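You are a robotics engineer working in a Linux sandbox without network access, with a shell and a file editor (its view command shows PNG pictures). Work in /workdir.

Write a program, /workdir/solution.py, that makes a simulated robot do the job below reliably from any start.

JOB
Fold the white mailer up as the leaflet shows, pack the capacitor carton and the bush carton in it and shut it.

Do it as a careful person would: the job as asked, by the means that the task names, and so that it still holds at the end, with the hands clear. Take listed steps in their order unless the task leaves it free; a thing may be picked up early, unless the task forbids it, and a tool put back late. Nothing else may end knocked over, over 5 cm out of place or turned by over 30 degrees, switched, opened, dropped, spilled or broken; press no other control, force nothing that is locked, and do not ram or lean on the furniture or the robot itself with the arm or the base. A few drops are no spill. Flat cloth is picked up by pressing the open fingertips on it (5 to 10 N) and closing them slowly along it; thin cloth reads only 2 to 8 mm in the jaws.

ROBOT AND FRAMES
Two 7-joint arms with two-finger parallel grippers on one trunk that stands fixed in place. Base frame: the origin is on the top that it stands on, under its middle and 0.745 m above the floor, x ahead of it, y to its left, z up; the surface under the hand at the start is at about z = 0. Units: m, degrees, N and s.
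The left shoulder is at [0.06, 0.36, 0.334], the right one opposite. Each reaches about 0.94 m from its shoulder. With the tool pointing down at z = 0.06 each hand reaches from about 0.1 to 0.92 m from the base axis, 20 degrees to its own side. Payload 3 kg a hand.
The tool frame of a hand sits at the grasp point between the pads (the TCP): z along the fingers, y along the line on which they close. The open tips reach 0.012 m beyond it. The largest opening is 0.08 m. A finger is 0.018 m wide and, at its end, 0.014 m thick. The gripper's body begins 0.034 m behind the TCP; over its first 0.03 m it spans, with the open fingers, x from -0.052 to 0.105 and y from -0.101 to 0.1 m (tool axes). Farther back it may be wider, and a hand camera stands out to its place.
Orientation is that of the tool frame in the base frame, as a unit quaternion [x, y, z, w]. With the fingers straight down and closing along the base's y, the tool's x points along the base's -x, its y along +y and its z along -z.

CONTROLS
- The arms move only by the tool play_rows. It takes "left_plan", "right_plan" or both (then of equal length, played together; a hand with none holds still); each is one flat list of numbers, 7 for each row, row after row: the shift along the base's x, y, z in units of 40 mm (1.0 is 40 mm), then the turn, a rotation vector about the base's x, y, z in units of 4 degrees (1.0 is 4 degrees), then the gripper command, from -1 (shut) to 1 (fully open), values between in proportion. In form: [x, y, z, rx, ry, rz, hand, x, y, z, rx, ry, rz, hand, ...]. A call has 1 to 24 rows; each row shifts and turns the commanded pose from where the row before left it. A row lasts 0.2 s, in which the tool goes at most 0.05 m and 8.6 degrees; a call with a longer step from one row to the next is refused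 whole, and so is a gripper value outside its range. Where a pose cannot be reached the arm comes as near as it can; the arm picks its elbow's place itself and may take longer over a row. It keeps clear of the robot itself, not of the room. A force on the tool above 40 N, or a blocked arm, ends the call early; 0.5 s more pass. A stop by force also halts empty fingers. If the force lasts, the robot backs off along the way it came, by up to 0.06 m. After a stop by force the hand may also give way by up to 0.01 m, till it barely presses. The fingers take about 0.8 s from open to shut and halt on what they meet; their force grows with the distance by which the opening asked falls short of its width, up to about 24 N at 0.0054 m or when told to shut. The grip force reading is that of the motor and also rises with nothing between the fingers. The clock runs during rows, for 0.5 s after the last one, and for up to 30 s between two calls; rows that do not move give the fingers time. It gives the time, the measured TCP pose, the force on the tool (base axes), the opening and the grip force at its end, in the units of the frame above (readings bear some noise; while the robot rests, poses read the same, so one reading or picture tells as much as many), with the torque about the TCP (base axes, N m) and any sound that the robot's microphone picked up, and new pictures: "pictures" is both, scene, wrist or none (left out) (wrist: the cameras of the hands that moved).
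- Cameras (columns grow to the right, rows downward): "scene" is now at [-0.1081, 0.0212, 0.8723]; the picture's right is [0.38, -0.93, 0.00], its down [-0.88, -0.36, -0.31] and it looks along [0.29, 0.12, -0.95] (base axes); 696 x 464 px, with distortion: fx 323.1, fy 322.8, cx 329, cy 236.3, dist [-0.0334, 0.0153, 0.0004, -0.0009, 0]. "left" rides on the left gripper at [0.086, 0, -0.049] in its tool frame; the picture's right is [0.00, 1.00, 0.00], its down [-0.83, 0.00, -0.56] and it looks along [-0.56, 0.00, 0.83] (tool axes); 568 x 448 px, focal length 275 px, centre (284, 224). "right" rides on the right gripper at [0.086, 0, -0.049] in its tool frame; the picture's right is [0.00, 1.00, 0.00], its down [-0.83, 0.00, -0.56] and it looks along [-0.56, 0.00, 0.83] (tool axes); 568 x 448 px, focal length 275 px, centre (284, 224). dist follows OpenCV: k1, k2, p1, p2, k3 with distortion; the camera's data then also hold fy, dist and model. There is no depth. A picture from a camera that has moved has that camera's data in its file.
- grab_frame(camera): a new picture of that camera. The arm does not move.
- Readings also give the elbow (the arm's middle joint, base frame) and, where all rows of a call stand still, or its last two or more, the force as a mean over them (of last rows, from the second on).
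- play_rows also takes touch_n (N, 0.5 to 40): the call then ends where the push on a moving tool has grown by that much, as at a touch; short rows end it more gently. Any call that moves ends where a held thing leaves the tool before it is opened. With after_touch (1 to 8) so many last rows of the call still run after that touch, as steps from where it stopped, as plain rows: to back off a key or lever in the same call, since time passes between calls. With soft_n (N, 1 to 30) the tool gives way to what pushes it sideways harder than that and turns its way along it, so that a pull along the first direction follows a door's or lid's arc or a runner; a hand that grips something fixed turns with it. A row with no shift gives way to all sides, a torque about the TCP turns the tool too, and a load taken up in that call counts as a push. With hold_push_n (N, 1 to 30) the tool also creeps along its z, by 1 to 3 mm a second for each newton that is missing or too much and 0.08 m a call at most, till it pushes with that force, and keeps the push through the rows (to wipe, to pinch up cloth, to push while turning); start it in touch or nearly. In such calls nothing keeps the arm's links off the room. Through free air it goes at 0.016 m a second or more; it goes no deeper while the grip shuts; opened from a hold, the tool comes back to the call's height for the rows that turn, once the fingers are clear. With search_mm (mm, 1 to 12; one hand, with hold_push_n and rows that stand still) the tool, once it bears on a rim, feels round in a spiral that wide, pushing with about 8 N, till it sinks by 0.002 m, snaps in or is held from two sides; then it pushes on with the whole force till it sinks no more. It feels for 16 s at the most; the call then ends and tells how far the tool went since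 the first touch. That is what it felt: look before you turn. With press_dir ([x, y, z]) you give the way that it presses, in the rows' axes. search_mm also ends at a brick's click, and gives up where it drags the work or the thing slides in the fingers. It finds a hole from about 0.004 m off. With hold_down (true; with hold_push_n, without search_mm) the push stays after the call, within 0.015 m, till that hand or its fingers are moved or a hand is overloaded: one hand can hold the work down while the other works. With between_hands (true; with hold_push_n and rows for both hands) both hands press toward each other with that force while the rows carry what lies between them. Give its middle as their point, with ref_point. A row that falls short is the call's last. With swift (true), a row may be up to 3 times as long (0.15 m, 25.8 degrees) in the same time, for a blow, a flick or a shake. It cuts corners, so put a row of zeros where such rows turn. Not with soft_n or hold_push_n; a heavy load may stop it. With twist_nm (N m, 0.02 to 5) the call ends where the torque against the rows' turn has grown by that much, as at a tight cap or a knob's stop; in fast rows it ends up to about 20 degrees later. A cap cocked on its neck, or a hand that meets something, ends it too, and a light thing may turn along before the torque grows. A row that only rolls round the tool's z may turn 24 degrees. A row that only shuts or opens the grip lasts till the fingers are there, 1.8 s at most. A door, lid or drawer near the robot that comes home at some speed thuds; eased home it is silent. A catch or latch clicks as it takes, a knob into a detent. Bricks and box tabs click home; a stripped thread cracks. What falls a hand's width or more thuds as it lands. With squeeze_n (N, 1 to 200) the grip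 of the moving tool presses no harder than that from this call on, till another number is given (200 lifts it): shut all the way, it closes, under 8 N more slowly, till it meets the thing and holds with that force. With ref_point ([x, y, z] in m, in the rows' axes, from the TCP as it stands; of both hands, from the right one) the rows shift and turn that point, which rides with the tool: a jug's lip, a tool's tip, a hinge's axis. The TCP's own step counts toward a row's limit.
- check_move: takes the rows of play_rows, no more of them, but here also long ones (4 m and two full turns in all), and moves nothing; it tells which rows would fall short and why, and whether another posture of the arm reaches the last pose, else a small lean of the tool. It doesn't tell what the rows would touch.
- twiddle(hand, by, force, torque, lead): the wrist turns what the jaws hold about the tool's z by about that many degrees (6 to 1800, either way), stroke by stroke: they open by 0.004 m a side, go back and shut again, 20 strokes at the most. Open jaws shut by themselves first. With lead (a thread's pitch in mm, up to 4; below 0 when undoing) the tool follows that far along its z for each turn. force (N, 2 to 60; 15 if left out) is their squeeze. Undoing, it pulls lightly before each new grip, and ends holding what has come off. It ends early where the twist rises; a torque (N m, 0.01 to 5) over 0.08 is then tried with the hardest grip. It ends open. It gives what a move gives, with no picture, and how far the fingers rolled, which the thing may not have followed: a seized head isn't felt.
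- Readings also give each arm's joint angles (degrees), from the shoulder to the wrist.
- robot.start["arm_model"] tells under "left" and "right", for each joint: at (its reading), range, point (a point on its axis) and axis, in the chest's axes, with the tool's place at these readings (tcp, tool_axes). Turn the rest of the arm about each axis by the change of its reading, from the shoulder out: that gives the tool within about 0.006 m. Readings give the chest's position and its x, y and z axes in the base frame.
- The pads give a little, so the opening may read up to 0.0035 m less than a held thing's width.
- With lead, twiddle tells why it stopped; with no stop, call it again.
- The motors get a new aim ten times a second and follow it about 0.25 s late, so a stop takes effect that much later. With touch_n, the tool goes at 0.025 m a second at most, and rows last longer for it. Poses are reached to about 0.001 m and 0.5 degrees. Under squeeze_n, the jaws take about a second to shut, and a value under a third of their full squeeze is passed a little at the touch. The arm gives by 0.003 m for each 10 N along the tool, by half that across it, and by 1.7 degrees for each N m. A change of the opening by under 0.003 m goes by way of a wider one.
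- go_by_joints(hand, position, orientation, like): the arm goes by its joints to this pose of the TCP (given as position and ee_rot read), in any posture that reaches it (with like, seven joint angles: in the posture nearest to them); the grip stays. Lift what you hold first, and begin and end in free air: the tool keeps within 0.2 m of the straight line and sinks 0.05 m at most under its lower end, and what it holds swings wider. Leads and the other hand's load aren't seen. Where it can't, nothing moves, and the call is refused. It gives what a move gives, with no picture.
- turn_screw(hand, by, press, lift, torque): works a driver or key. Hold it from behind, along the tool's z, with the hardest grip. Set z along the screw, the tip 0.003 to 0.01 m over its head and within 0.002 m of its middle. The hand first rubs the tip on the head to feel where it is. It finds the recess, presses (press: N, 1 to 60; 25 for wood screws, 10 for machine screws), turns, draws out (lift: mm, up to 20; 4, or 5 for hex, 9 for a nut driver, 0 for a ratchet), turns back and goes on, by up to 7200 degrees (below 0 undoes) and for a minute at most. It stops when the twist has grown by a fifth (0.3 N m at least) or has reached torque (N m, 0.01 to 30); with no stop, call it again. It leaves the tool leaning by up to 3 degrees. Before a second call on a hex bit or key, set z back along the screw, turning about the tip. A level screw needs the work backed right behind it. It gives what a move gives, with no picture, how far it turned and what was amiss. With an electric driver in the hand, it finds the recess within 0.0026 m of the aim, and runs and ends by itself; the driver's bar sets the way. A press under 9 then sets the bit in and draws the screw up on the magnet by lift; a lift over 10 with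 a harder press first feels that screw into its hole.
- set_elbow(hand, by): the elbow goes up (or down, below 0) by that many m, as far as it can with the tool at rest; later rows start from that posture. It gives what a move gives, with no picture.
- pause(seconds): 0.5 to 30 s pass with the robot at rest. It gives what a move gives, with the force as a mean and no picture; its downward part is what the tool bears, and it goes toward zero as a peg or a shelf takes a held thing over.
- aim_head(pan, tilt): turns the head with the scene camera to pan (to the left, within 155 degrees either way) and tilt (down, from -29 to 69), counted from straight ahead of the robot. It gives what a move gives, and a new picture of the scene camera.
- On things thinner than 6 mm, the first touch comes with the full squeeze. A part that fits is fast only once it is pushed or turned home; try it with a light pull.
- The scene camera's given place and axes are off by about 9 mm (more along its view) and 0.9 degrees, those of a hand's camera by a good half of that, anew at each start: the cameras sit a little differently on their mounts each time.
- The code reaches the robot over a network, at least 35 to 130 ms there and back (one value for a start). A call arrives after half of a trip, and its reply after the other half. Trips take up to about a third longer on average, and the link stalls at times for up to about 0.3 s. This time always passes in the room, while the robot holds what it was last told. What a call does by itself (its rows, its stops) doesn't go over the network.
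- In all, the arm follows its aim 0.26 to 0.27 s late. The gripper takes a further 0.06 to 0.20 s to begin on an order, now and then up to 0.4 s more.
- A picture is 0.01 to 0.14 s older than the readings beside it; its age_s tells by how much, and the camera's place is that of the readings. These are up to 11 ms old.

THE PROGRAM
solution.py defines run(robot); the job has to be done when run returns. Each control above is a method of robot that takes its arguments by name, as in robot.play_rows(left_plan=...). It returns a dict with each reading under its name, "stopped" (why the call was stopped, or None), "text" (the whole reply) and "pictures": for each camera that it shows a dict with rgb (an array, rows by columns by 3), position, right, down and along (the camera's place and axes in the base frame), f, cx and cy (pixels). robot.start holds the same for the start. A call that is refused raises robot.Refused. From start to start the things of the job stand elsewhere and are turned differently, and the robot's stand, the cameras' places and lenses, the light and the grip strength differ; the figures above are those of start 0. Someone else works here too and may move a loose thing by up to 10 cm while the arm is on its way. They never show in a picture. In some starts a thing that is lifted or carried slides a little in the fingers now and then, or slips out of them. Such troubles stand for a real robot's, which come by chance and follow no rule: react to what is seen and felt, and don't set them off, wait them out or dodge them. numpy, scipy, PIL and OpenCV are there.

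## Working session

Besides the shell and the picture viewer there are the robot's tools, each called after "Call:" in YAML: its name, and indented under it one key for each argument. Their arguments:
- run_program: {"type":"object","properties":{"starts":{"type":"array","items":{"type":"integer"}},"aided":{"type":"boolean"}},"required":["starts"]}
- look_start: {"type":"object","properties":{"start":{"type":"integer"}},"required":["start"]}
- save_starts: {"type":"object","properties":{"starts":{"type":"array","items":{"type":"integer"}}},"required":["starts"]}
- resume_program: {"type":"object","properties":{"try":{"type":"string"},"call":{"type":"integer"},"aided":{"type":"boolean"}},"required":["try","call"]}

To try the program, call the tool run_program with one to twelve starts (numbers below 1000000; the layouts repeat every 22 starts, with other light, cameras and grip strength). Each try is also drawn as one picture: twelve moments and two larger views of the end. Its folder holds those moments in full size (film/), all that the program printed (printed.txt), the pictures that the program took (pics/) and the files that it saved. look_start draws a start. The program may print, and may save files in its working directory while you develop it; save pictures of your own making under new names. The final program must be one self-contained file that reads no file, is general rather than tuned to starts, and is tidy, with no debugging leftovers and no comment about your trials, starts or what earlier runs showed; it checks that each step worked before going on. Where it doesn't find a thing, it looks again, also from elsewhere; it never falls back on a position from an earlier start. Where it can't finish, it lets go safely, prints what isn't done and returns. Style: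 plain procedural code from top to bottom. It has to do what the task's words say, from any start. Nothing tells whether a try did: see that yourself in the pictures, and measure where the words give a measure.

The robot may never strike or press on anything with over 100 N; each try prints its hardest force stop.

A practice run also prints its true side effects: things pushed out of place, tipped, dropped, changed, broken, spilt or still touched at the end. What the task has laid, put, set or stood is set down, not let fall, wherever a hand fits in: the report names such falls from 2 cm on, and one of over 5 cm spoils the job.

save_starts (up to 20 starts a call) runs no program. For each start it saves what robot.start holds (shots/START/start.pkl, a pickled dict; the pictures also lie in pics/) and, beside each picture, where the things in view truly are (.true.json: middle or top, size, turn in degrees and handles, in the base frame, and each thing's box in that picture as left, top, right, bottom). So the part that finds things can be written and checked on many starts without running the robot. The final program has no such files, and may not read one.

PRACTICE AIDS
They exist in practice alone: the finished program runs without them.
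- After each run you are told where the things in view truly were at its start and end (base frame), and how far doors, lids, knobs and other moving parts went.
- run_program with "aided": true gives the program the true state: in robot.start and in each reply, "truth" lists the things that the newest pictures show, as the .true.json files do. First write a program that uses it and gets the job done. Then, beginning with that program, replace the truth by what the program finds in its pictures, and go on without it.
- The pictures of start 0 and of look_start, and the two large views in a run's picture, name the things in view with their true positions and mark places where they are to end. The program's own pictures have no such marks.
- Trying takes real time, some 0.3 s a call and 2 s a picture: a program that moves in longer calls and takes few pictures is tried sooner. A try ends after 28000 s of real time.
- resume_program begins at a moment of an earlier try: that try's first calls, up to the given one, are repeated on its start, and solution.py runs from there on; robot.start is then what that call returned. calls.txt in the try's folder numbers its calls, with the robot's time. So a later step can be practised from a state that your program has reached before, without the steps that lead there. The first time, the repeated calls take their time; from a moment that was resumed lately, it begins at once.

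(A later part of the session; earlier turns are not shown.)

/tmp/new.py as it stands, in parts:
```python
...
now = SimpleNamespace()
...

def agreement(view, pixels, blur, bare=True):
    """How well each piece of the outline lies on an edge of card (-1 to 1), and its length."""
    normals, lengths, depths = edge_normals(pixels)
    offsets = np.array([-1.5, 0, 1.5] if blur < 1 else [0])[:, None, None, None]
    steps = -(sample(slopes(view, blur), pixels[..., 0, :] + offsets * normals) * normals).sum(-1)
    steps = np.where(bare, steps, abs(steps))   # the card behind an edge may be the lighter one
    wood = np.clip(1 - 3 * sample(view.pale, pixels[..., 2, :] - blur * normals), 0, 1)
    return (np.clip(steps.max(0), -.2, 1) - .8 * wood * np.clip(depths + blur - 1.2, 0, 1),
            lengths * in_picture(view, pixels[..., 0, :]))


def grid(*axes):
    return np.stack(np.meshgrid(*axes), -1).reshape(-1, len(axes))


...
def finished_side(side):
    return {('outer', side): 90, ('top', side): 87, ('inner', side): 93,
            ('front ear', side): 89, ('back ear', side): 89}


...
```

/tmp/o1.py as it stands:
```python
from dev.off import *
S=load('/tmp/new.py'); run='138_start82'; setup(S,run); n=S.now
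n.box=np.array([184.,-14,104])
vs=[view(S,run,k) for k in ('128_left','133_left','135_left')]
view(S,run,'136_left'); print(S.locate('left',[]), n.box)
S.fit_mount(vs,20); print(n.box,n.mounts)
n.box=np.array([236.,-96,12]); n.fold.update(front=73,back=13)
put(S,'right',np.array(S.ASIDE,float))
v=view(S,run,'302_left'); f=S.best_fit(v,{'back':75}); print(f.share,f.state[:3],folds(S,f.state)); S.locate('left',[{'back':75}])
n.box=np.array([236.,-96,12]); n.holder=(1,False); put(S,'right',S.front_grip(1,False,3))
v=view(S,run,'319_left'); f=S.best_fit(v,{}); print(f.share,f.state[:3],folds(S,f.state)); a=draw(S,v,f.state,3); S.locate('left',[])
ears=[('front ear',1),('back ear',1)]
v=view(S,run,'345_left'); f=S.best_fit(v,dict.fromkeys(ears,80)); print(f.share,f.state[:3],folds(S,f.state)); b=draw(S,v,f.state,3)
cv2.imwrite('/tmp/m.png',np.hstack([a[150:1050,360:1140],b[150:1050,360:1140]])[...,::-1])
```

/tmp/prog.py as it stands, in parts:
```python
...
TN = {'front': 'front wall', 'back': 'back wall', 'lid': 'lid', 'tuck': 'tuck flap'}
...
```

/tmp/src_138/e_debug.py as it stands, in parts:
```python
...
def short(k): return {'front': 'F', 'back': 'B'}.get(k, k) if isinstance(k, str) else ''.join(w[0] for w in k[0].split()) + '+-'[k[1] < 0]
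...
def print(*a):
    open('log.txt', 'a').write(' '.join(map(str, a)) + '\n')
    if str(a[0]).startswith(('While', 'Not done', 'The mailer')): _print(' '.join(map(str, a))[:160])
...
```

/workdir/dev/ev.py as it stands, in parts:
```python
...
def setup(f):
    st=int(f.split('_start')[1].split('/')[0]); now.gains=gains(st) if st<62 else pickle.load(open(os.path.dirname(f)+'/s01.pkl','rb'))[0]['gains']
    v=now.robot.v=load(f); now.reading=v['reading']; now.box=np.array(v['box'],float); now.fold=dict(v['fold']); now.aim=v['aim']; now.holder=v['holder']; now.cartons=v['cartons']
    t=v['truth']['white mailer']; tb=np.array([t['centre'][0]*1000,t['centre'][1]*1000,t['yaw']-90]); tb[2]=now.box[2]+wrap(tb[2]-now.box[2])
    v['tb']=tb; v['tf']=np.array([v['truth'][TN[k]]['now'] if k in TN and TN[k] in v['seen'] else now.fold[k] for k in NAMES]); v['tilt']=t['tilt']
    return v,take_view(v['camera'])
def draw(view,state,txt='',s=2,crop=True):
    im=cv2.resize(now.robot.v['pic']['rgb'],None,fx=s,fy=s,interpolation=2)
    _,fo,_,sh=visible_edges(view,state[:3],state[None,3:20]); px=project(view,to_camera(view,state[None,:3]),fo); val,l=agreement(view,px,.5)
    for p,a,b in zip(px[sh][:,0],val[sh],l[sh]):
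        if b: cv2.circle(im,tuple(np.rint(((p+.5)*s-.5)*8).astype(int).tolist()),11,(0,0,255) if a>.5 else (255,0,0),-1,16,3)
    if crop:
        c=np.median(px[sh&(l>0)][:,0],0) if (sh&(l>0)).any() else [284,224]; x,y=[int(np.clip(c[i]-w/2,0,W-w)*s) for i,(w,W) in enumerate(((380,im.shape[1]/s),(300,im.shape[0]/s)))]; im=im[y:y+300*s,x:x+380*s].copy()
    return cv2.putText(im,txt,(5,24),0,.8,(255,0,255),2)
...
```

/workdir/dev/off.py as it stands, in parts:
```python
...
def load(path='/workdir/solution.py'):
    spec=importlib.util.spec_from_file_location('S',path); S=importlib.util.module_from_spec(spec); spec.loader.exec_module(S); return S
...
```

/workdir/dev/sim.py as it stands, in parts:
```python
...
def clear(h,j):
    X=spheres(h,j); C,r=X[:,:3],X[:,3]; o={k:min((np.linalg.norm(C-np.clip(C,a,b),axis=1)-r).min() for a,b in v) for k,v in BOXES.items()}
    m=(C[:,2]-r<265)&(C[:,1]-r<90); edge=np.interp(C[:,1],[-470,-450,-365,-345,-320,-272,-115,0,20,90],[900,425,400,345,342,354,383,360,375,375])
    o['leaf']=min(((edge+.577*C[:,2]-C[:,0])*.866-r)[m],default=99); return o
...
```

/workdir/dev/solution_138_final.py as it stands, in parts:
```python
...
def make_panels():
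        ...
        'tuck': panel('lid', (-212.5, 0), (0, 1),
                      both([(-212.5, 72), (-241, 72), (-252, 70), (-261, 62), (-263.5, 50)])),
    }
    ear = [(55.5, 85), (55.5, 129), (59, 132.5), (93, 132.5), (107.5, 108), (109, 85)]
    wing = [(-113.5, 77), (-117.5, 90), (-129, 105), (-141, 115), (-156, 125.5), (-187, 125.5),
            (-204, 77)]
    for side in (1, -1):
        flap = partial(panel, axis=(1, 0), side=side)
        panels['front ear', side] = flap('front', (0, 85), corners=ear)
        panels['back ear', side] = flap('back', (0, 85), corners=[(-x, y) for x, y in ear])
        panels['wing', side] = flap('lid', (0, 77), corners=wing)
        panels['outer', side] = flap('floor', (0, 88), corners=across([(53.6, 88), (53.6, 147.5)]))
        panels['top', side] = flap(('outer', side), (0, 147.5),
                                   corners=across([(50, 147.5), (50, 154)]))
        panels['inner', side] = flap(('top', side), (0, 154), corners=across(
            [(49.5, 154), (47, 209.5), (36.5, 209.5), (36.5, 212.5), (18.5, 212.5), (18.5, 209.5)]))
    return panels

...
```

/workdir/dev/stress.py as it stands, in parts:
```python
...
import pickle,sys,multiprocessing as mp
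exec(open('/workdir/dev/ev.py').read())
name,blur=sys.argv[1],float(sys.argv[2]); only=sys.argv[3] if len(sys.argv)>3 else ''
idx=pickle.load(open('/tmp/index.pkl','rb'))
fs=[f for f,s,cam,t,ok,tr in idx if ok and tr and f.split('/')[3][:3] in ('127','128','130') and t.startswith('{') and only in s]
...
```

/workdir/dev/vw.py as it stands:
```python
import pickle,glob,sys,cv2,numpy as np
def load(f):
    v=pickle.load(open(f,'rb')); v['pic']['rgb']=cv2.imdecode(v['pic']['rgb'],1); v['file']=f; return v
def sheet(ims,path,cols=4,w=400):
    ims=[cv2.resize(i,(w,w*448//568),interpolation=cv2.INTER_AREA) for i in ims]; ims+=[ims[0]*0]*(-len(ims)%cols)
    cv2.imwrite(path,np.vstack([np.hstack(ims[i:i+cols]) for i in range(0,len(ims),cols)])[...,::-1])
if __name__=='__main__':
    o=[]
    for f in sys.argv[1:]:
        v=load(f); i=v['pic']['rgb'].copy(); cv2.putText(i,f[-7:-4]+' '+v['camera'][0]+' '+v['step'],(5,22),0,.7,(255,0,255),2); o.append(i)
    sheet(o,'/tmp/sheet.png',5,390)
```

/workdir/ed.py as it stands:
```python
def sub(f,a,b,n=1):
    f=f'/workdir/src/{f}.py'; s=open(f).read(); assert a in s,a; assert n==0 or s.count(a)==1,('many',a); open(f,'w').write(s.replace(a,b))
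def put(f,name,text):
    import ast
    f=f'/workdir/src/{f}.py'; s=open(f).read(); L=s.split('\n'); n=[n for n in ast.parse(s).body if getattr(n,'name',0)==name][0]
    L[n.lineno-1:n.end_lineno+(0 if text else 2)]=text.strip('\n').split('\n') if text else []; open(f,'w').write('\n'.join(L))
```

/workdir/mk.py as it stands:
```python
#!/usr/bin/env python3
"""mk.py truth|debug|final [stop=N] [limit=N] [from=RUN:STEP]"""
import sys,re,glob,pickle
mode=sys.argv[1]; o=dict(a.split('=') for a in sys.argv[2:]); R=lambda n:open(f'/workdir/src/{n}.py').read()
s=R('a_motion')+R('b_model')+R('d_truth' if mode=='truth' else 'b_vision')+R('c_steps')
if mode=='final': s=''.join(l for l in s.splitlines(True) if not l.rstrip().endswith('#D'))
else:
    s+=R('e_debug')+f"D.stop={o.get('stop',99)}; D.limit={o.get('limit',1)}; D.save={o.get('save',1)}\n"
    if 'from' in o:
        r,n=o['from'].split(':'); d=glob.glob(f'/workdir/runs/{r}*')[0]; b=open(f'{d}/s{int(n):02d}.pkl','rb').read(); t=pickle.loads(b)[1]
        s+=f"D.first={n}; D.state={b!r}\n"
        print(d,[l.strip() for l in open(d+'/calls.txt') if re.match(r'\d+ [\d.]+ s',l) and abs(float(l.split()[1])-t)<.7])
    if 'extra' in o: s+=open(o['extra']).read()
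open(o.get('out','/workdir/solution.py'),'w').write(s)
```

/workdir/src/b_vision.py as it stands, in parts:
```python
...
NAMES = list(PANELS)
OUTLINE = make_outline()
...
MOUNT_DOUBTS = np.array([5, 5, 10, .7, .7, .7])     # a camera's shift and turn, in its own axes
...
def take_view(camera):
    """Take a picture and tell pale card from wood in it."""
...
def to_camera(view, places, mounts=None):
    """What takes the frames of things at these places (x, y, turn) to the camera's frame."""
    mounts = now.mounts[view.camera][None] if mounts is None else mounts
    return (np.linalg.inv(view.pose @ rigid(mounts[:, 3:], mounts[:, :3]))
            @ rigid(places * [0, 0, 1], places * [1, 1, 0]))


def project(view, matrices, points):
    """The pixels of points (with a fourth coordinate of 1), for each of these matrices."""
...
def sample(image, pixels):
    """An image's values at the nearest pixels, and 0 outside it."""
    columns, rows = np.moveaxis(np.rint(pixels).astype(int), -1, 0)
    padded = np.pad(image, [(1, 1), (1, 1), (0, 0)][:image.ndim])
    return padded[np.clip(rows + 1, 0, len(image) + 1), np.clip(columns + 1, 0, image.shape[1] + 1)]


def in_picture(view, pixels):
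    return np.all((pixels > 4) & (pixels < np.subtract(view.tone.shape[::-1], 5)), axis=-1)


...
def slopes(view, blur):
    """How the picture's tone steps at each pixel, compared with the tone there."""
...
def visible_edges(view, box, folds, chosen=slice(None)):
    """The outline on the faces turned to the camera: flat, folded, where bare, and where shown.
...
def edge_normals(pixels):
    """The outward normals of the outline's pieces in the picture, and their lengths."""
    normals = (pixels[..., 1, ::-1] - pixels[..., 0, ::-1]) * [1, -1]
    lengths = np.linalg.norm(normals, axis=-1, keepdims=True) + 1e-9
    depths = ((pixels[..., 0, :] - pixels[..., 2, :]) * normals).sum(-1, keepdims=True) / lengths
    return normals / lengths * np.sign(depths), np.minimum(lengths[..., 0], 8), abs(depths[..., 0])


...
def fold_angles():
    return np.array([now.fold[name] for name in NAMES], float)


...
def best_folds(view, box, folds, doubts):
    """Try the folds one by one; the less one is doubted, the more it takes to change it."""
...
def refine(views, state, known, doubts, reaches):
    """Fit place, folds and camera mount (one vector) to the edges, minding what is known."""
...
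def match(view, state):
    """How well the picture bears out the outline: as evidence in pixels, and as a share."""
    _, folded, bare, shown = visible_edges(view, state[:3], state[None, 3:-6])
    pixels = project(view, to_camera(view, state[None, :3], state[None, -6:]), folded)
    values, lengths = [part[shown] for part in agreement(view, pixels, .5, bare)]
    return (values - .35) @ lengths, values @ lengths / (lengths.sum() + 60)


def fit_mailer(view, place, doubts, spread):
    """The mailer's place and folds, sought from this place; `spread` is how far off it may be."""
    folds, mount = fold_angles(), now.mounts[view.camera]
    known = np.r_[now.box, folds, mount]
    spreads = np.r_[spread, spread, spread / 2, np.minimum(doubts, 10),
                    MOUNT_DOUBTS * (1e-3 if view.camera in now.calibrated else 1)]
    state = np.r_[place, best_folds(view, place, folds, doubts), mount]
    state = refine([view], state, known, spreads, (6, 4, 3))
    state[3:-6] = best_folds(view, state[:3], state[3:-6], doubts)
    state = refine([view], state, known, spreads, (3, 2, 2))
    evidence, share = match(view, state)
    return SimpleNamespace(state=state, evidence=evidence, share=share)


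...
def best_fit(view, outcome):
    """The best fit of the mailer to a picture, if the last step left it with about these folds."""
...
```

```bash
cd /workdir && cat > /tmp/o4.py <<'E'
import pickle,sys
exec(open('/workdir/dev/ev.py').read())
idx=pickle.load(open('/tmp/index.pkl','rb'))
pos=[i for i,(f,s,cam,t,ok,tr) in enumerate(idx) if 'ears' in s and 'ear' in t and ok and tr and f.split('/')[3][:3] in ('127','128','130')]
def agree(view,pixels,bare,var):
    blur=.5
    normals, lengths, depths = edge_normals(pixels)
    offsets = np.array([-1.5, 0, 1.5,3])[:, None, None, None]
    steps = -(sample(slopes(view, blur), pixels[..., 0, :] + offsets * normals) * normals).sum(-1)
    wood = np.clip(1 - 3 * sample(view.pale, pixels[..., 2, :] - blur * normals), 0, 1)
    s=steps[:3].max(0)
    if 'a' in var: s=np.where(bare,s,abs(steps[:3]).max(0))
    if 'o' in var: s=np.where(bare,s,np.maximum(s,(-steps[1:]).max(0)))
    if 'r' in var: s=np.where(bare,s,(-steps[1:]).max(0))
    if 'w' in var: wood=wood*bare
    return np.clip(s,-.2,1)-.8*wood*np.clip(depths+blur-1.2,0,1), lengths*in_picture(view,pixels[...,0,:])
import collections; M=collections.defaultdict(list)
for i in pos:
  for neg in (0,1):
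    f=idx[i-neg][0]; side=1 if 'left' in idx[i][1] else -1
    for blur in (0,1.2):
        v,view=setup(f); now.mounts=v['mounts']; now.latched=v.get('latched',set())
        ears=[('front ear',side),('back ear',side)]
        if not blur: b=best_fit(view,dict.fromkeys(ears,80*(1-neg))); L.clear()
        else: v['pic']['rgb']=cv2.GaussianBlur(v['pic']['rgb'],(0,0),blur); view=take_view(v['camera'])
        for e in ears:
            k=NAMES.index(e); ang=80+3*np.arange(-27,15.); tries=np.tile(b.state[3:-6],(len(ang),1)); tries[:,k]=ang
            _,fo,bare,sh=visible_edges(view,b.state[:3],tries,OUTLINE.panel==k); px=project(view,to_camera(view,b.state[None,:3]),fo)
            for var in ('-','a','o','r','aw','ow','rw'):
                val,l=agree(view,px,bare,var); sc=((val-.35)*l*sh).sum(1)-5*abs(ang-80)/28
                M[short(e),neg,blur,var].append((sc[ang>65].max()-sc[ang<65].max())*(1-2*neg))
for e in ('fe+','be+','fe-','be-'):
  for neg in (0,1):
    for blur in (0,1.2): print(e,'neg' if neg else 'pos',blur,' | '.join('%s %3.0f %3.0f'%(var,min(M[e,neg,blur,var]),np.median(M[e,neg,blur,var])) for var in ('-','a','o','r','aw','ow','rw')))
E
time timeout 200 python3 /tmp/o4.py
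```

```text
fe+ pos 0 -   6  30 | a -26 -14 | o  -1  15 | r  -5  11 | aw -26 -14 | ow  -1  15 | rw  -5  11
fe+ pos 1.2 -   2  13 | a -36 -22 | o -14  -2 | r -18  -3 | aw -36 -22 | ow -14  -2 | rw -18  -3
fe+ neg 0 - -42  49 | a   7  51 | o -24  52 | r -19  46 | aw   7  51 | ow -24  52 | rw -19  47
fe+ neg 1.2 - -19  19 | a  19  33 | o  -2  32 | r  -2  33 | aw  19  33 | ow  -2  33 | rw  -2  33
be+ pos 0 -  15  31 | a  26  36 | o  30  38 | r  44  72 | aw  31  43 | ow  30  39 | rw  49  73
be+ pos 1.2 -  -0  11 | a  16  28 | o  15  25 | r  30  57 | aw  16  29 | ow  15  25 | rw  31  53
be+ neg 0 -  54  61 | a  51  56 | o  51  57 | r  25  31 | aw  51  56 | ow  51  57 | rw  25  30
be+ neg 1.2 -  60  63 | a  56  60 | o  57  61 | r  25  28 | aw  56  60 | ow  57  61 | rw  25  28
fe- pos 0 -   8  18 | a  -7  11 | o   4  19 | r   3  14 | aw  -7  11 | ow   4  19 | rw   3  14
fe- pos 1.2 -   6  10 | a -12  -1 | o   1   7 | r  -1   4 | aw -12  -1 | ow   1   7 | rw  -1   4
fe- neg 0 -  12  43 | a  21  45 | o  23  47 | r  10  40 | aw  21  45 | ow  23  47 | rw  10  40
fe- neg 1.2 -  -3  17 | a   6  20 | o   7  19 | r  -0  15 | aw   6  20 | ow   7  19 | rw  -0  15
be- pos 0 -   1  19 | a   6  26 | o   6  26 | r  16  34 | aw   6  26 | ow   6  26 | rw  16  34
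be- pos 1.2 -  -4   3 | a   2  10 | o   2  10 | r  10  18 | aw   2  10 | ow   2  10 | rw  10  18
be- neg 0 -  50  54 | a  42  49 | o  44  49 | r  18  23 | aw  42  48 | ow  44  49 | rw  18  23
be- neg 1.2 -  41  53 | a  40  49 | o  40  49 | r  15  20 | aw  40  49 | ow  40  49 | rw  15  20
real	0m26.161s
user	0m25.534s
sys	0m0.492s
```

```bash
cd /workdir && sed -n '1,/^import collections/p' /tmp/o4.py > /tmp/o5.py && cat >> /tmp/o5.py <<'E'
np.set_printoptions(precision=0,suppress=True,linewidth=250)
ims=[]
for i in pos[:6:2]:
    f=idx[i][0]; side=1 if 'left' in idx[i][1] else -1
    v,view=setup(f); now.mounts=v['mounts']; now.latched=v.get('latched',set())
    ears=[('front ear',side),('back ear',side)]
    b=best_fit(view,dict.fromkeys(ears,80)); k=NAMES.index(ears[0]); print(f,b.state[3+k],b.state[4],v['tf'][[k,1]])
    ang=80+3*np.arange(-27,15.); tries=np.tile(b.state[3:-6],(len(ang),1)); tries[:,k]=ang
    _,fo,bare,sh=visible_edges(view,b.state[:3],tries,OUTLINE.panel==k); px=project(view,to_camera(view,b.state[None,:3]),fo)
    print(ang.astype(int))
    for var in '-aor':
        val,l=agree(view,px,bare,var); print(var,((val-.35)*l*sh).sum(1).astype(int))
    print('n',sh.sum(1)); print('l',(l*sh).sum(1).astype(int))
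    ims.append(draw(view,b.state,s=3)[150:650,300:820])
cv2.imwrite('/tmp/m.png',np.hstack(ims)[...,::-1])
E
python3 /tmp/o5.py
```

```text
/workdir/runs/127_start2/v030.pkl 80.17848554942833 86.19737284920463 [80. 86.]
[ -1   2   5   8  11  14  17  20  23  26  29  32  35  38  41  44  47  50  53  56  59  62  65  68  71  74  77  80  83  86  89  92  95  98 101 104 107 110 113 116 119 122]
- [  4   0 -13 -14 -13 -14 -14 -13 -17 -15 -16 -16 -16 -14 -15 -15 -18 -17 -11 -13 -12 -12 -13 -11  -8  -8   8  29  28  15   8   4 -10 -10  -6  -9 -11 -10  -7  -6  -5  -5]
a [ 53  15  -9 -12 -11 -11 -12 -12 -16 -13 -13 -13 -13 -11 -12 -12 -15 -14  -9 -10  -9  -9  -9  -7  -6  -6   8  29  29  25  24  21   7   0  -1   3  -1  -3  -1  -5  -4  -4]
o [ 26   4 -10 -12 -12 -12 -13 -12 -16 -14 -13 -13 -13 -12 -12 -12 -16 -15  -9 -10  -9  -9  -9  -7  -6  -6   8  29  29  25  16   9   1  -4  -2   0  -8  -8  -6  -6  -5  -4]
r [ 25   2 -11 -15 -17 -17 -16 -15 -18 -17 -18 -17 -17 -18 -16 -17 -18 -18 -11 -11 -12 -12 -11 -13 -12 -10 -10  27  23  22  14   6   0  -6  -3  -2 -11 -10  -8  -8  -9  -8]
n [19 17 14 13 13 13 13 12  9  7  7  7  7  7  7  7  8  8 16 16 16 16 16 17 16 16 15 16 17 20 14 14 14 14 13 13 13 12 12 11 11 10]
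l [106  97  76  70  70  70  70  68  58  53  53  53  52  52  52  52  58  58  80  80  79  79  79  81  78  78  71  77  83  99  66  65  65  64  60  60  59  55  55  51  51  47]
/workdir/runs/127_start25/v036.pkl 80.00000000000001 85.86903318279775 [81. 86.]
[ -1   2   5   8  11  14  17  20  23  26  29  32  35  38  41  44  47  50  53  56  59  62  65  68  71  74  77  80  83  86  89  92  95  98 101 104 107 110 113 116 119 122]
- [  1   0 -12 -17 -17 -17 -16 -16 -21 -19 -17 -17 -16 -16 -16 -16 -17 -16  -7 -10 -10 -10 -11 -12 -15 -13  -3  23  16  12   3 -12  -9  -9  -8 -10 -11 -14 -15 -13  -9  -8]
a [ 50  31  -5  -9 -14 -14 -14 -15 -19 -17 -15 -15 -15 -14 -14 -13 -15 -14  -5  -8  -9  -8  -8  -9 -13 -12  -1  23  18  22  26  15   8   1   3  -1  -1  -5  -4  -6  -5  -5]
o [ 35   5  -9 -13 -14 -15 -15 -15 -19 -17 -15 -15 -15 -14 -14 -13 -15 -15  -6  -8  -8  -6  -7  -9 -13 -11  -1  23  24  25  23  14   7  -3   2   0  -6 -13  -8  -9  -5  -5]
r [ 35   2 -12 -16 -17 -18 -19 -18 -21 -20 -18 -19 -19 -18 -18 -16 -20 -22 -11 -11 -12  -9 -10 -11 -15 -15 -11   1  23  25  22  14   7  -3   2  -1  -6 -14  -8  -9  -5  -5]
n [19 17 14 13 13 13 13 13 12 10  7  7  7  7  7  7  8  8 16 16 16 16 16 17 17 16 15 16 17 18 15 15 15 15 15 15 15 14 13 13 12 11]
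l [108  99  78  72  72  72  72  72  66  61  54  54  54  54  53  53  59  59  82  82  82  81  81  84  83  80  73  79  85  91  71  70  70  69  69  68  68  64  60  59  55  51]
/workdir/runs/127_start27/v035.pkl 66.90043028152567 86.10306445302385 [79. 86.]
[ -1   2   5   8  11  14  17  20  23  26  29  32  35  38  41  44  47  50  53  56  59  62  65  68  71  74  77  80  83  86  89  92  95  98 101 104 107 110 113 116 119 122]
- [  0  -2 -13 -16 -15 -15 -15 -15 -18 -16 -16 -15 -15 -14 -13 -12 -17 -16  -7  -8  -8  -7 -10 -10  -8  -5  10  17  13   3   1 -13 -11 -15 -10 -10 -10  -8  -7  -7  -8  -8]
a [ 56  36   1  -9 -10 -10 -11 -11 -15 -14 -14 -13 -13 -12 -12 -11 -15 -14  -5  -6  -6  -5  -7  -8  -7  -4  10  19  24  21  21  13   4   0   4   0   0   0  -1  -1  -4  -6]
o [ 43   5  -8 -12 -12 -12 -11 -11 -15 -14 -14 -14 -14 -13 -12 -11 -15 -14  -5  -6  -6  -5  -7  -7  -7  -3  19  28  28  24  21   8   1   1   3  -5  -5  -3  -3  -3  -4  -6]
r [ 43   4 -11 -17 -16 -16 -15 -14 -17 -16 -17 -17 -18 -18 -16 -17 -19 -19  -9 -10 -11 -10  -8  -9  -9  -6  17  26  28  24  21   8   1   1   3  -5  -5  -3  -4  -4  -5  -7]
n [19 17 14 13 13 13 13 11  8  7  7  7  7  7  7  7  8  8 16 16 16 16 16 16 16 16 15 16 17 19 15 15 15 15 15 15 14 14 13 12 12 11]
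l [104  95  75  68  68  68  69  65  54  52  52  52  51  51  51  51  57  57  78  78  77  77  77  77  76  76  69  75  81  90  67  67  66  65  65  64  61  60  57  53  52  49]
```

View /tmp/m.png

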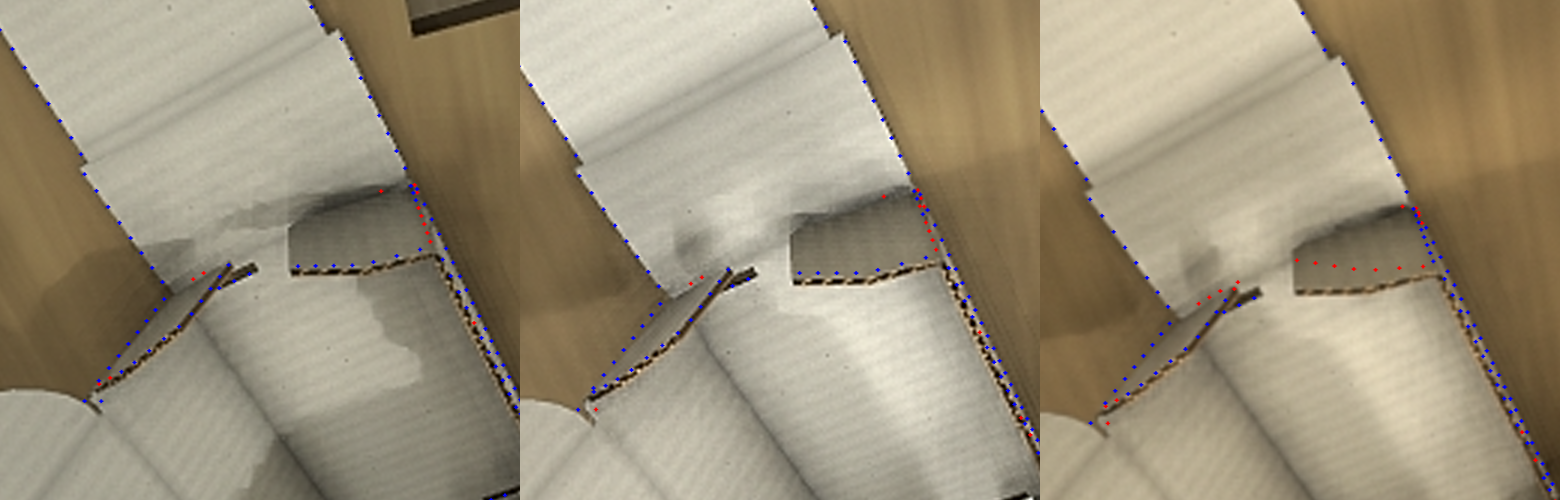

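```bash
cd /workdir && cp src/b_vision.py /tmp/b_vision_abs.py && sed -i '/steps = np.where(bare, steps, abs(steps))/d' src/b_vision.py && cat > /tmp/o4.py <<'E'
import pickle,sys
exec(open('/workdir/dev/ev.py').read())
idx=pickle.load(open('/tmp/index.pkl','rb'))
pos=[i for i,(f,s,cam,t,ok,tr) in enumerate(idx) if 'ears' in s and 'ear' in t and ok and tr and f.split('/')[3][:3] in ('127','128','130')]
def agree(view,pixels,bare,var):
    blur=.5
    normals, lengths, depths = edge_normals(pixels)
    offsets = np.array([-1.5, 0, 1.5,3])[:, None, None, None]
    steps = -(sample(slopes(view, blur), pixels[..., 0, :] + offsets * normals) * normals).sum(-1)
    wood = np.clip(1 - 3 * sample(view.pale, pixels[..., 2, :] - blur * normals), 0, 1)
    s=steps[:3].max(0); face=np.clip(depths+blur-1.2,0,1)
    if 'd' in var: s=np.maximum(s,(-steps[1:]).max(0)*face*~bare-bare)
    if 'e' in var: s=s+np.maximum(0,(-steps[2:]).max(0))*face*~bare
    if 'f' in var: s=s+np.maximum(0,-steps[3])*face*~bare
    return np.clip(s,-.2,1)-.8*wood*face, lengths*in_picture(view,pixels[...,0,:])
import collections; M=collections.defaultdict(list); V='-def'
for i in pos:
  for neg in (0,1,-1):
    f=idx[i-neg][0]; side=1 if 'left' in idx[i][1] else -1
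    for blur in (0,1.2):
        v,view=setup(f); now.mounts=v['mounts']; now.latched=v.get('latched',set())
        ears=[('front ear',side),('back ear',side)]
        if blur: v['pic']['rgb']=cv2.GaussianBlur(v['pic']['rgb'],(0,0),blur); view=take_view(v['camera'])
        b=best_fit(view,dict.fromkeys(ears,80*(neg!=1))); L.clear()
        for e in ears:
            k=NAMES.index(e); ang=80+3*np.arange(-27,15.); tries=np.tile(b.state[3:-6],(len(ang),1)); tries[:,k]=ang
            M[short(e),neg,blur,'err'].append(abs(b.state[3+k]-v['tf'][k]))
            _,fo,bare,sh=visible_edges(view,b.state[:3],tries,OUTLINE.panel==k); px=project(view,to_camera(view,b.state[None,:3]),fo)
            for var in V:
                val,l=agree(view,px,bare,var); sc=((val-.35)*l*sh).sum(1)-5*abs(ang-80)/28
                M[short(e),neg,blur,var].append((sc[ang>65].max()-sc[ang<65].max())*(1-2*(neg==1)))
for e in ('fe+','be+','fe-','be-'):
  for neg in (0,1,-1):
    for blur in (0,1.2): print(e,['pos ','neg ','side'][neg],'%.1f'%blur,' | '.join('%s %3.0f %3.0f'%(var,min(M[e,neg,blur,var]),np.median(M[e,neg,blur,var])) for var in V),'err',np.sort(M[e,neg,blur,'err'])[-3:].round())
E
time timeout 200 python3 /tmp/o4.py
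```

```text
fe+ pos  0.0 -   8  29 | d  17  37 | e  29  41 | f  28  41 err [3. 3. 4.]
fe+ pos  1.2 - -28 -20 | d -12  -1 | e  -9   2 | f -11  -0 err [62. 65. 70.]
fe+ neg  0.0 - -30  48 | d -37  47 | e -38  47 | f -38  47 err [ 2.  2. 80.]
fe+ neg  1.2 -  13  22 | d   2  20 | e  -4  20 | f   3  21 err [ 3.  6. 81.]
fe+ side 0.0 -  12  25 | d  18  25 | e  19  26 | f  19  27 err [3. 3. 3.]
fe+ side 1.2 -  -3  12 | d   7  20 | e  14  24 | f  13  23 err [ 3.  3. 41.]
be+ pos  0.0 -  13  32 | d  13  32 | e  21  38 | f  21  37 err [2. 2. 2.]
be+ pos  1.2 -  -2  11 | d   7  17 | e   2  25 | f   2  22 err [10. 11. 12.]
be+ neg  0.0 -  54  61 | d  52  58 | e  52  59 | f  54  60 err [1. 2. 2.]
be+ neg  1.2 -  60  63 | d  57  61 | e  56  60 | f  57  61 err [1. 1. 2.]
be+ side 0.0 -  65 103 | d  64 101 | e  60 100 | f  63 101 err [4. 5. 5.]
be+ side 1.2 -  48  73 | d  50  75 | e  47  73 | f  47  73 err [2. 4. 7.]
fe- pos  0.0 -   8  18 | d  10  23 | e  14  31 | f  13  32 err [2. 2. 2.]
fe- pos  1.2 -   6  10 | d   8  12 | e  11  17 | f  11  17 err [2. 2. 3.]
fe- neg  0.0 -  11  44 | d  10  43 | e  11  44 | f  11  44 err [0. 0. 1.]
fe- neg  1.2 -   3  18 | d   1  17 | e   2  17 | f   3  17 err [1. 1. 3.]
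fe- side 0.0 -  11  26 | d  12  26 | e  17  26 | f  17  26 err [3. 3. 4.]
fe- side 1.2 -   4  16 | d   8  18 | e  16  24 | f  15  24 err [3. 3. 4.]
be- pos  0.0 -   0  19 | d   6  28 | e  13  44 | f  13  43 err [3. 3. 3.]
be- pos  1.2 -  -5   2 | d   4  11 | e   7  20 | f   7  18 err [2. 2. 3.]
be- neg  0.0 -  50  54 | d  44  49 | e  45  51 | f  47  51 err [1. 1. 2.]
be- neg  1.2 -  43  53 | d  41  48 | e  42  49 | f  42  50 err [1. 1. 2.]
be- side 0.0 -  34  61 | d  33  62 | e  46  62 | f  44  62 err [3. 3. 3.]
be- side 1.2 -  19  41 | d  19  40 | e  30  49 | f  26  48 err [3. 3. 3.]
real	1m10.892s
user	1m10.066s
sys	0m0.720s
```

```bash
cd /workdir && cat > /tmp/p.py <<'E'
from ed import *
put('b_vision','agreement','''def agreement(view, pixels, blur, bare=True):
    """How well each piece of the outline lies on an edge of card (-1 to 1), and its length."""
    def drop(offset):
        return -(sample(slopes(view, blur), pixels[..., 0, :] + offset * normals) * normals).sum(-1)

    normals, lengths, depths = edge_normals(pixels)
    face_shows = np.clip(depths + blur - 1.2, 0, 1)
    steps = np.max([drop(offset) for offset in ((-1.5, 0, 1.5) if blur < 1 else (0,))], axis=0)
    if not np.all(bare):    # beyond a dark cut face, the card behind it is light again
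        steps += np.maximum(0, -np.minimum(drop(1.5), drop(3))) * face_shows * ~bare
    wood = np.clip(1 - 3 * sample(view.pale, pixels[..., 2, :] - blur * normals), 0, 1)
    return (np.clip(steps, -.2, 1) - .8 * wood * face_shows,
            lengths * in_picture(view, pixels[..., 0, :]))
''')
E
python3 /tmp/p.py && ./mk.py final out=/tmp/new.py && python3 /tmp/o1.py | tail -1 && time timeout 170 python3 dev/stress.py e 1.0;  timeout 170 python3 dev/stress.py e 0
```

```text
0.7160347835732536 [235.1 -94.4  11.9] {'front': 83, 'back': 67, 'lid': -4, 'front ear+': 80, 'back ear+': 75}
127_start6/v049 rolling the right wall in m0.34 d2 []
127_start6/v050 rolling the right wall in m0.46 d1 []
127_start6/v068 folding the right wing m0.41 d1 []
e 1.0 361 bad 3 share [0.48, 0.59, 0.74]
127_start38/v070 shutting the lid m0.75 d1 [('lid', 90, 53)]
127_start6/v049 rolling the right wall in m0.41 d2 []
128_start13/v034 rolling the left wall in m0.60 d0 [('fe+', 102, 89)]
128_start30/v034 rolling the left wall in m0.59 d1 [('fe+', 103, 89)]
130_start33/v034 rolling the left wall in m0.75 d1 [('fe+', 103, 89)]
130_start34/v034 rolling the left wall in m0.48 d1 [('fe+', 103, 89)]
e 0.0 361 bad 6 share [0.56, 0.68, 0.81]
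real	1m23.038s
user	2m35.757s
sys	0m8.422s
```

```bash
cd /workdir && cat > /tmp/o6.py <<'E'
import pickle,sys,multiprocessing as mp
exec(open('/workdir/dev/ev.py').read())
idx=pickle.load(open('/tmp/index.pkl','rb'))
ok=[i for i,(f,s,cam,t,o,tr) in enumerate(idx) if o and tr and f.split('/')[3][:3] in ('127','128','130')]
jobs=[]
for i in ok:
    f,s,cam,t=idx[i][:4]; side=1 if 'left' in s else -1
    if 'ears' in s and 'ear' in t: jobs.append(('earneg',idx[i-1][0],[dict.fromkeys([('front ear',side),('back ear',side)],80)]))
    if 'wing' in s and 'wing' in t: jobs.append(('wingneg',idx[i-1][0],[{('wing',side):99}]))
    if 'shutting' in s and 'lid' in t: jobs.append(('lid',f,[{'lid':90,'tuck':88},{'lid':52,'tuck':55}]))
    if 'rolling' in s and 'outer' in t: jobs.append(('side',f,[{**finished_side(side),'back':83},{('outer',side):47,('top',side):0,('inner',side):90}]))
    if t=='None' and f.split('/')[3][:3]=='130' and any(w in s for w in ('raising','creasing','folding','rolling','drawing','shutting')): jobs.append(('plain',f,[{}]))
def one(j):
    kind,f,outs=j; v,view=setup(f); now.mounts=v['mounts']; now.latched=v.get('latched',set()); now.retrying=v.get('retrying',False)
    fits=[best_fit(view,o) for o in outs]; L.clear(); b=max(fits,key=lambda x:x.evidence+25*(x is fits[0]))
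    e=[(short(k),round(b.state[3+i]),round(v['tf'][i])) for i,k in enumerate(NAMES) if abs(b.state[3+i]-v['tf'][i])>15 and TN.get(k) in v['seen']]
    return kind,f[14:-4],v['step'],np.abs(b.state[:3]-v['tb']).max(),np.abs(v['box']-v['tb']).max(),b.share,e,fits[0].evidence-fits[-1].evidence
if __name__=='__main__':
    print(len(jobs))
    with mp.Pool(2) as p: out=p.map(one,jobs,4)
    for o in out:
        if o[6] or o[3]>3 or o[5]<.47: print(*o[:3],'d%.1f p%.1f m%.2f'%o[3:6],o[6],round(o[7]))
    for k in ('lid','side'): print(k,sorted(round(o[7]) for o in out if o[0]==k))
    print('place',np.percentile([o[3] for o in out if o[0]=='plain'],[50,90,99]))
E
time timeout 250 python3 /tmp/o6.py
```

```text
415
earneg 127_start2/v029 folding the left ears d1.8 p1.0 m0.62 [('fe+', 20, -1)] 0
earneg 127_start2/v036 folding the right ears d1.2 p1.0 m0.70 [('fe-', 18, -1)] 0
earneg 127_start25/v042 folding the right ears d1.7 p2.0 m0.62 [('fe-', 35, -1), ('be-', 43, 0)] 0
earneg 127_start27/v034 folding the left ears d1.4 p1.0 m0.67 [('fe+', 18, 1)] 0
earneg 127_start27/v041 folding the right ears d0.7 p1.0 m0.64 [('be-', 52, 0)] 0
earneg 127_start38/v032 folding the left ears d1.1 p1.0 m0.63 [('fe+', 21, 1)] 0
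earneg 127_start38/v039 folding the right ears d1.0 p1.0 m0.66 [('fe-', 19, 1), ('be-', 47, 0)] 0
earneg 127_start43/v037 folding the left ears d1.6 p1.0 m0.45 [('F', 60, 85), ('fe+', 30, 1)] 0
earneg 127_start43/v044 folding the right ears d0.7 p1.0 m0.65 [('fe-', 78, 0), ('be-', 45, 0)] 0
wingneg 127_start43/v067 folding the left wing d0.7 p1.0 m0.44 [] 0
earneg 127_start6/v044 folding the right ears d0.6 p1.0 m0.46 [('fe-', 80, -1), ('be-', 46, 0)] 0
side 127_start6/v049 rolling the right wall in d1.2 p2.5 m0.44 [] 79
wingneg 127_start6/v067 folding the right wing d0.9 p1.0 m0.34 [] 0
earneg 127_start7/v036 folding the right ears d2.0 p0.0 m0.59 [('fe-', 73, 0), ('be-', 69, 0)] 0
earneg 128_start13/v029 folding the left ears d2.3 p1.0 m0.63 [('fe+', 17, 1)] 0
earneg 128_start13/v036 folding the right ears d1.3 p1.0 m0.64 [('fe-', 27, 0), ('be-', 80, 0)] 0
earneg 128_start15/v031 folding the left ears d0.9 p1.0 m0.68 [('lid', 20, 0)] 0
earneg 128_start15/v038 folding the right ears d2.0 p0.0 m0.71 [('fe-', 33, 0), ('be-', 42, 0)] 0
earneg 128_start18/v036 folding the right ears d1.9 p1.0 m0.67 [('fe-', 16, 1), ('be-', 80, 0)] 0
earneg 128_start25/v044 folding the right ears d1.8 p1.0 m0.59 [('fe-', 33, -1), ('be-', 59, 0)] 0
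earneg 128_start30/v036 folding the right ears d1.8 p1.0 m0.65 [('fe-', 20, 0), ('be-', 55, 0)] 0
earneg 128_start45/v045 folding the right ears d2.8 p0.0 m0.67 [('fe-', 28, 0), ('be-', 68, 0)] 0
earneg 130_start26/v044 folding the right ears d2.5 p1.0 m0.63 [('fe-', 19, 0)] 0
wingneg 130_start26/v065 folding the left wing d0.5 p1.0 m0.44 [] 0
earneg 130_start28/v042 folding the right ears d1.4 p1.0 m0.65 [('be-', 80, 0)] 0
earneg 130_start29/v036 folding the right ears d0.9 p1.0 m0.69 [('fe-', 30, 0), ('be-', 40, 0)] 0
earneg 130_start33/v029 folding the left ears d1.8 p1.0 m0.44 [('F', 59, 85), ('fe+', 39, 1)] 0
earneg 130_start33/v036 folding the right ears d2.3 p1.0 m0.64 [('fe-', 17, 0)] 0
earneg 130_start36/v038 folding the left ears d1.4 p1.0 m0.53 [('fe+', 29, 1)] 0
earneg 130_start36/v045 folding the right ears d2.1 p1.0 m0.68 [('fe-', 15, 0), ('be-', 80, 0)] 0
wingneg 130_start36/v070 folding the left wing d0.2 p1.0 m0.44 [] 0
earneg 130_start41/v035 folding the left ears d1.6 p1.0 m0.56 [('fe+', 17, 1)] 0
earneg 130_start41/v042 folding the right ears d1.1 p1.0 m0.62 [('fe-', 20, 0), ('be-', 43, 0)] 0
wingneg 130_start41/v063 folding the left wing d0.4 p1.0 m0.47 [] 0
earneg 130_start42/v036 folding the right ears d2.6 p0.0 m0.66 [('fe-', 16, 1), ('be-', 58, 0)] 0
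earneg 130_start44/v041 folding the right ears d2.2 p1.0 m0.65 [('be-', 80, 0)] 0
earneg 130_start49/v041 folding the right ears d2.0 p1.0 m0.62 [('fe-', 49, 0), ('be-', 69, 0)] 0
earneg 130_start60/v043 folding the right ears d2.5 p1.0 m0.67 [('fe-', 17, 0), ('be-', 49, 0)] 0
lid [-134, 171, 176, 186, 187, 190, 203, 211, 213, 221, 221, 223, 229, 240, 246, 256, 261, 275, 285, 286, 287]
side [0, 31, 49, 79, 79, 82, 85, 89, 91, 92, 94, 94, 98, 100, 102, 108, 108, 111, 113, 118, 119, 120, 120, 123, 126, 128, 130, 133, 135, 142, 144, 147, 148, 150, 152, 152, 179, 217, 218, 221, 226, 227, 233, 237, 238, 241, 244, 250, 262, 275]
place [1.1 2.  2.6]
real	1m52.207s
user	3m32.582s
sys	0m6.619s
```

```bash
cd /workdir && cp src/b_vision.py /tmp/b_vision_e.py && cat > /tmp/p.py <<'E'
from ed import *
put('b_vision','fit_mailer','''def fit_mailer(view, place, doubts, spread):
    """The mailer's place and folds, sought from this place; `spread` is how far off it may be."""
    spreads = np.r_[spread, spread, spread / 2, np.minimum(doubts, 10),
                    MOUNT_DOUBTS * (1e-3 if view.camera in now.calibrated else 1)]
    state = np.r_[place, fold_angles(), now.mounts[view.camera]]
    for reaches in ((6, 4, 3), (3, 2, 2)):
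        state[3:-6] = best_folds(view, state[:3], state[3:-6], doubts)
        expected = np.clip(fold_angles(), state[3:-6] - 15, state[3:-6] + 15)
        known = np.r_[now.box, expected, now.mounts[view.camera]]
        state = refine([view], state, known, spreads, reaches)
    evidence, share = match(view, state)
    return SimpleNamespace(state=state, evidence=evidence, share=share)
''')
E
python3 /tmp/p.py && timeout 250 python3 /tmp/o6.py; timeout 170 python3 dev/stress.py k 1.0
```

```text
415
side 127_start6/v049 rolling the right wall in d1.2 p2.5 m0.44 [] 56
wingneg 127_start6/v067 folding the right wing d0.9 p1.0 m0.40 [] 0
wingneg 130_start26/v065 folding the left wing d0.6 p1.0 m0.44 [] 0
wingneg 130_start36/v070 folding the left wing d0.5 p1.0 m0.47 [] 0
lid [-122, -1, 5, 8, 12, 12, 14, 14, 14, 15, 16, 16, 17, 17, 19, 20, 20, 20, 22, 22, 27]
side [-126, -94, 0, 11, 13, 18, 23, 24, 30, 30, 32, 33, 34, 34, 35, 37, 37, 38, 39, 39, 40, 41, 42, 42, 43, 43, 43, 43, 44, 46, 47, 48, 50, 50, 51, 53, 53, 55, 55, 56, 56, 59, 59, 60, 71, 73, 93, 94, 101, 118]
place [1.1 2.  2.6]
127_start43/v038 folding the left ears m0.65 d2 [('fe+', 0, 79)]
127_start6/v049 rolling the right wall in m0.34 d2 []
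127_start6/v050 rolling the right wall in m0.46 d1 []
127_start6/v068 folding the right wing m0.41 d1 []
k 1.0 361 bad 4 share [0.48, 0.58, 0.74]
```

```bash
cd /workdir && sed -n '1,/^def one/p' /tmp/o6.py | head -n -1 > /tmp/o7.py && cat >> /tmp/o7.py <<'E'
if len(sys.argv)>2: exec(open(sys.argv[2]).read())
blur=float(sys.argv[1])
def one(j):
    kind,f,outs=j; v,view=setup(f); now.mounts=v['mounts']; now.latched=v.get('latched',set()); now.retrying=v.get('retrying',False)
    if blur: v['pic']['rgb']=cv2.GaussianBlur(v['pic']['rgb'],(0,0),blur); view=take_view(v['camera'])
    fits=[best_fit(view,o) for o in outs]; L.clear(); ks=[NAMES.index(k) for k in outs[1]]
    return round(fits[0].evidence-fits[1].evidence),f[14:-4],v['camera'],v['tf'][ks].round(),fits[0].state[3:][ks].round(),fits[1].state[3:][ks].round(),round(fits[0].share,2)
if __name__=='__main__':
    with mp.Pool(2) as p: out=p.map(one,[j for j in jobs if j[0]=='side'],4)
    for o in sorted(out,key=lambda o:o[0])[:7]: print(*o)
E
timeout 100 python3 /tmp/o7.py 0; echo; timeout 100 python3 /tmp/o7.py 1; echo;  timeout 100 python3 /tmp/o7.py 1 /tmp/b_vision_e.py
```

```text
-126 130_start34/v034 left [90. 87. 93.] [ 88.  87. 100.] [85.  0. 90.] 0.49
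-94 128_start13/v034 left [90. 87. 93.] [ 88.  87. 101.] [72.  0. 90.] 0.45
0 127_start6/v050 left [90. 88. 91.] [90. 87. 93.] [47.  0. 90.] 0.55
11 128_start13/v041 right [90. 84. 96.] [ 88.  87. 102.] [81.  0. 90.] 0.69
13 130_start36/v050 right [90. 86. 93.] [ 88.  87. 103.] [83.  0. 90.] 0.75
18 128_start15/v036 left [90. 87. 93.] [ 88.  87. 101.] [86.  0. 90.] 0.76
23 128_start30/v034 left [90. 87. 93.] [ 89.  87. 101.] [87.  0. 90.] 0.65

-5 130_start34/v041 right [90. 86. 93.] [ 89.  87. 102.] [80.  0. 90.] 0.55
0 127_start6/v050 left [90. 88. 91.] [90. 87. 93.] [47.  0. 90.] 0.46
7 128_start13/v041 right [90. 84. 96.] [ 88.  87. 102.] [81.  0. 90.] 0.58
10 127_start6/v049 right [90. 88. 91.] [ 86.  87. 102.] [76.  0. 90.] 0.34
12 128_start15/v036 left [90. 87. 93.] [ 89.  87. 100.] [85.  0. 90.] 0.62
17 128_start25/v049 right [90. 86. 93.] [ 89.  87. 101.] [82.  0. 90.] 0.48
18 128_start25/v042 left [90. 87. 93.] [ 90.  87. 101.] [88. -0. 90.] 0.62

0 127_start6/v050 left [90. 88. 91.] [90. 87. 93.] [47.  0. 90.] 0.46
44 127_start7/v034 left [90. 87. 93.] [ 90.  87. 101.] [81.  0. 90.] 0.62
48 128_start15/v036 left [90. 87. 93.] [ 89.  87. 100.] [78.  0. 90.] 0.62
57 127_start6/v049 right [90. 88. 91.] [ 86.  87. 102.] [48.  0. 91.] 0.34
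59 128_start18/v034 left [90. 87. 93.] [ 90.  87. 101.] [78.  0. 90.] 0.59
65 130_start34/v041 right [90. 86. 93.] [ 89.  87. 102.] [44.  0. 92.] 0.55
66 130_start49/v046 right [90. 88. 92.] [ 89.  87. 101.] [47.  0. 92.] 0.53
```

```bash
cd /workdir && cp /tmp/b_vision_e.py src/b_vision.py && sed -i 's/ks=\[NAMES.index(k) for k in outs\[1\]\]/ks=[NAMES.index(k) for k in [*outs[1],"back","lid","front"]]/; s/\[:7\]: print(\*o)/[:5]+sorted(out,key=lambda o:o[-1])[:4]: print(*o)/' /tmp/o7.py && timeout 100 python3 /tmp/o7.py 0; echo; timeout 100 python3 /tmp/o7.py 0 /tmp/src_138/b_vision.py
```

```text
0 127_start6/v050 left [90. 88. 91. 84. -1. 86.] [90. 87. 93. 83. -3. 88.] [47.  0. 90. 83. -3. 88.] 0.55
31 130_start34/v034 left [90. 87. 93. 86.  0. 85.] [ 89.  87. 100.  90.  -4.  84.] [54.  0. 89. 85. -4. 92.] 0.48
49 128_start13/v041 right [90. 84. 96. 84. -1. 86.] [ 88.  87. 102.  84.  -4.  86.] [68.  0. 90. 84. -3. 86.] 0.69
79 127_start6/v049 right [90. 88. 91. 84. -1. 86.] [ 88.  87. 101.  85.  -2.  86.] [52.  0. 91. 84. -3. 87.] 0.44
79 128_start15/v036 left [90. 87. 93. 84.  0. 85.] [ 88.  87. 101.  85.  -2.  84.] [78.  0. 90. 84. -0. 86.] 0.76
79 127_start6/v049 right [90. 88. 91. 84. -1. 86.] [ 88.  87. 101.  85.  -2.  86.] [52.  0. 91. 84. -3. 87.] 0.44
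31 130_start34/v034 left [90. 87. 93. 86.  0. 85.] [ 89.  87. 100.  90.  -4.  84.] [54.  0. 89. 85. -4. 92.] 0.48
0 127_start6/v050 left [90. 88. 91. 84. -1. 86.] [90. 87. 93. 83. -3. 88.] [47.  0. 90. 83. -3. 88.] 0.55
92 128_start25/v049 right [90. 86. 93. 83. -1. 86.] [ 89.  87. 102.  84.  -2.  85.] [53.  0. 90. 83. -2. 85.] 0.58

0 127_start6/v050 left [90. 88. 91. 84. -1. 86.] [90. 87. 93. 83. -3. 88.] [47.  0. 90. 83. -3. 88.] 0.55
31 130_start34/v034 left [90. 87. 93. 86.  0. 85.] [ 88.  87. 100.  90.  -4.  84.] [54.  0. 89. 85. -4. 92.] 0.49
51 127_start6/v049 right [90. 88. 91. 84. -1. 86.] [ 86.  87. 103.  84.  -2.  87.] [52.  0. 91. 84. -3. 87.] 0.4
60 130_start36/v043 left [90. 87. 93. 83.  0. 85.] [ 90.  87. 101.  83.  -1.  84.] [77.  0. 90. 81. -0. 88.] 0.61
72 128_start45/v043 left [90. 87. 93. 84.  0. 85.] [ 89.  87. 101.  85.  -2.  84.] [78.  0. 90. 84. -2. 85.] 0.68
51 127_start6/v049 right [90. 88. 91. 84. -1. 86.] [ 86.  87. 103.  84.  -2.  87.] [52.  0. 91. 84. -3. 87.] 0.4
31 130_start34/v034 left [90. 87. 93. 86.  0. 85.] [ 88.  87. 100.  90.  -4.  84.] [54.  0. 89. 85. -4. 92.] 0.49
0 127_start6/v050 left [90. 88. 91. 84. -1. 86.] [90. 87. 93. 83. -3. 88.] [47.  0. 90. 83. -3. 88.] 0.55
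91 128_start25/v049 right [90. 86. 93. 83. -1. 86.] [ 89.  87. 102.  84.  -2.  85.] [53.  0. 90. 83. -2. 85.] 0.57
```

```bash
cd /workdir && cat > /tmp/o8.py <<'E'
exec(open('/workdir/dev/ev.py').read())
ims=[]
for f in ('130_start34/v034','128_start13/v034'):
    v,view=setup(f'/workdir/runs/{f}.pkl'); now.mounts=v['mounts']; now.latched=v.get('latched',set()); side=1
    print('prior',{short(k):round(a) for k,a in now.fold.items() if abs(a)>1}); print('true',{short(k):round(a) for k,a in zip(NAMES,v['tf']) if abs(a)>1},v['tilt'])
    b=best_fit(view,{**finished_side(side),'back':83}); print(b.share,b.state[:3]-v['tb'],{short(k):round(a) for k,a in zip(NAMES,b.state[3:]) if abs(a)>1})
    ims.append(draw(view,b.state))
cv2.imwrite('/tmp/m.png',np.hstack(ims)[...,::-1])
E
python3 /tmp/o8.py
```

```text
prior {'F': 85, 'B': 66, 'lid': -5, 'fe+': 89, 'be+': 89, 'o+': 90, 't+': 87, 'i+': 93}
true {'F': 85, 'B': 86, 'fe+': 89, 'be+': 89, 'o+': 90, 't+': 87, 'i+': 93} 0
0.4825838951424021 [ 1.2 -0.8  0. ] {'F': 84, 'B': 90, 'lid': -4, 'fe+': 103, 'be+': 85, 'o+': 89, 't+': 87, 'i+': 100}
prior {'F': 85, 'B': 67, 'lid': -6, 'fe+': 89, 'be+': 89, 'o+': 90, 't+': 87, 'i+': 93}
true {'F': 85, 'B': 84, 'fe+': 89, 'be+': 89, 'o+': 90, 't+': 87, 'i+': 93} 0
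0.6019865244648867 [ 0.2 -0.1 -0.2] {'F': 84, 'B': 88, 'lid': -6, 'fe+': 102, 'be+': 89, 'o+': 88, 't+': 87, 'i+': 100}
```

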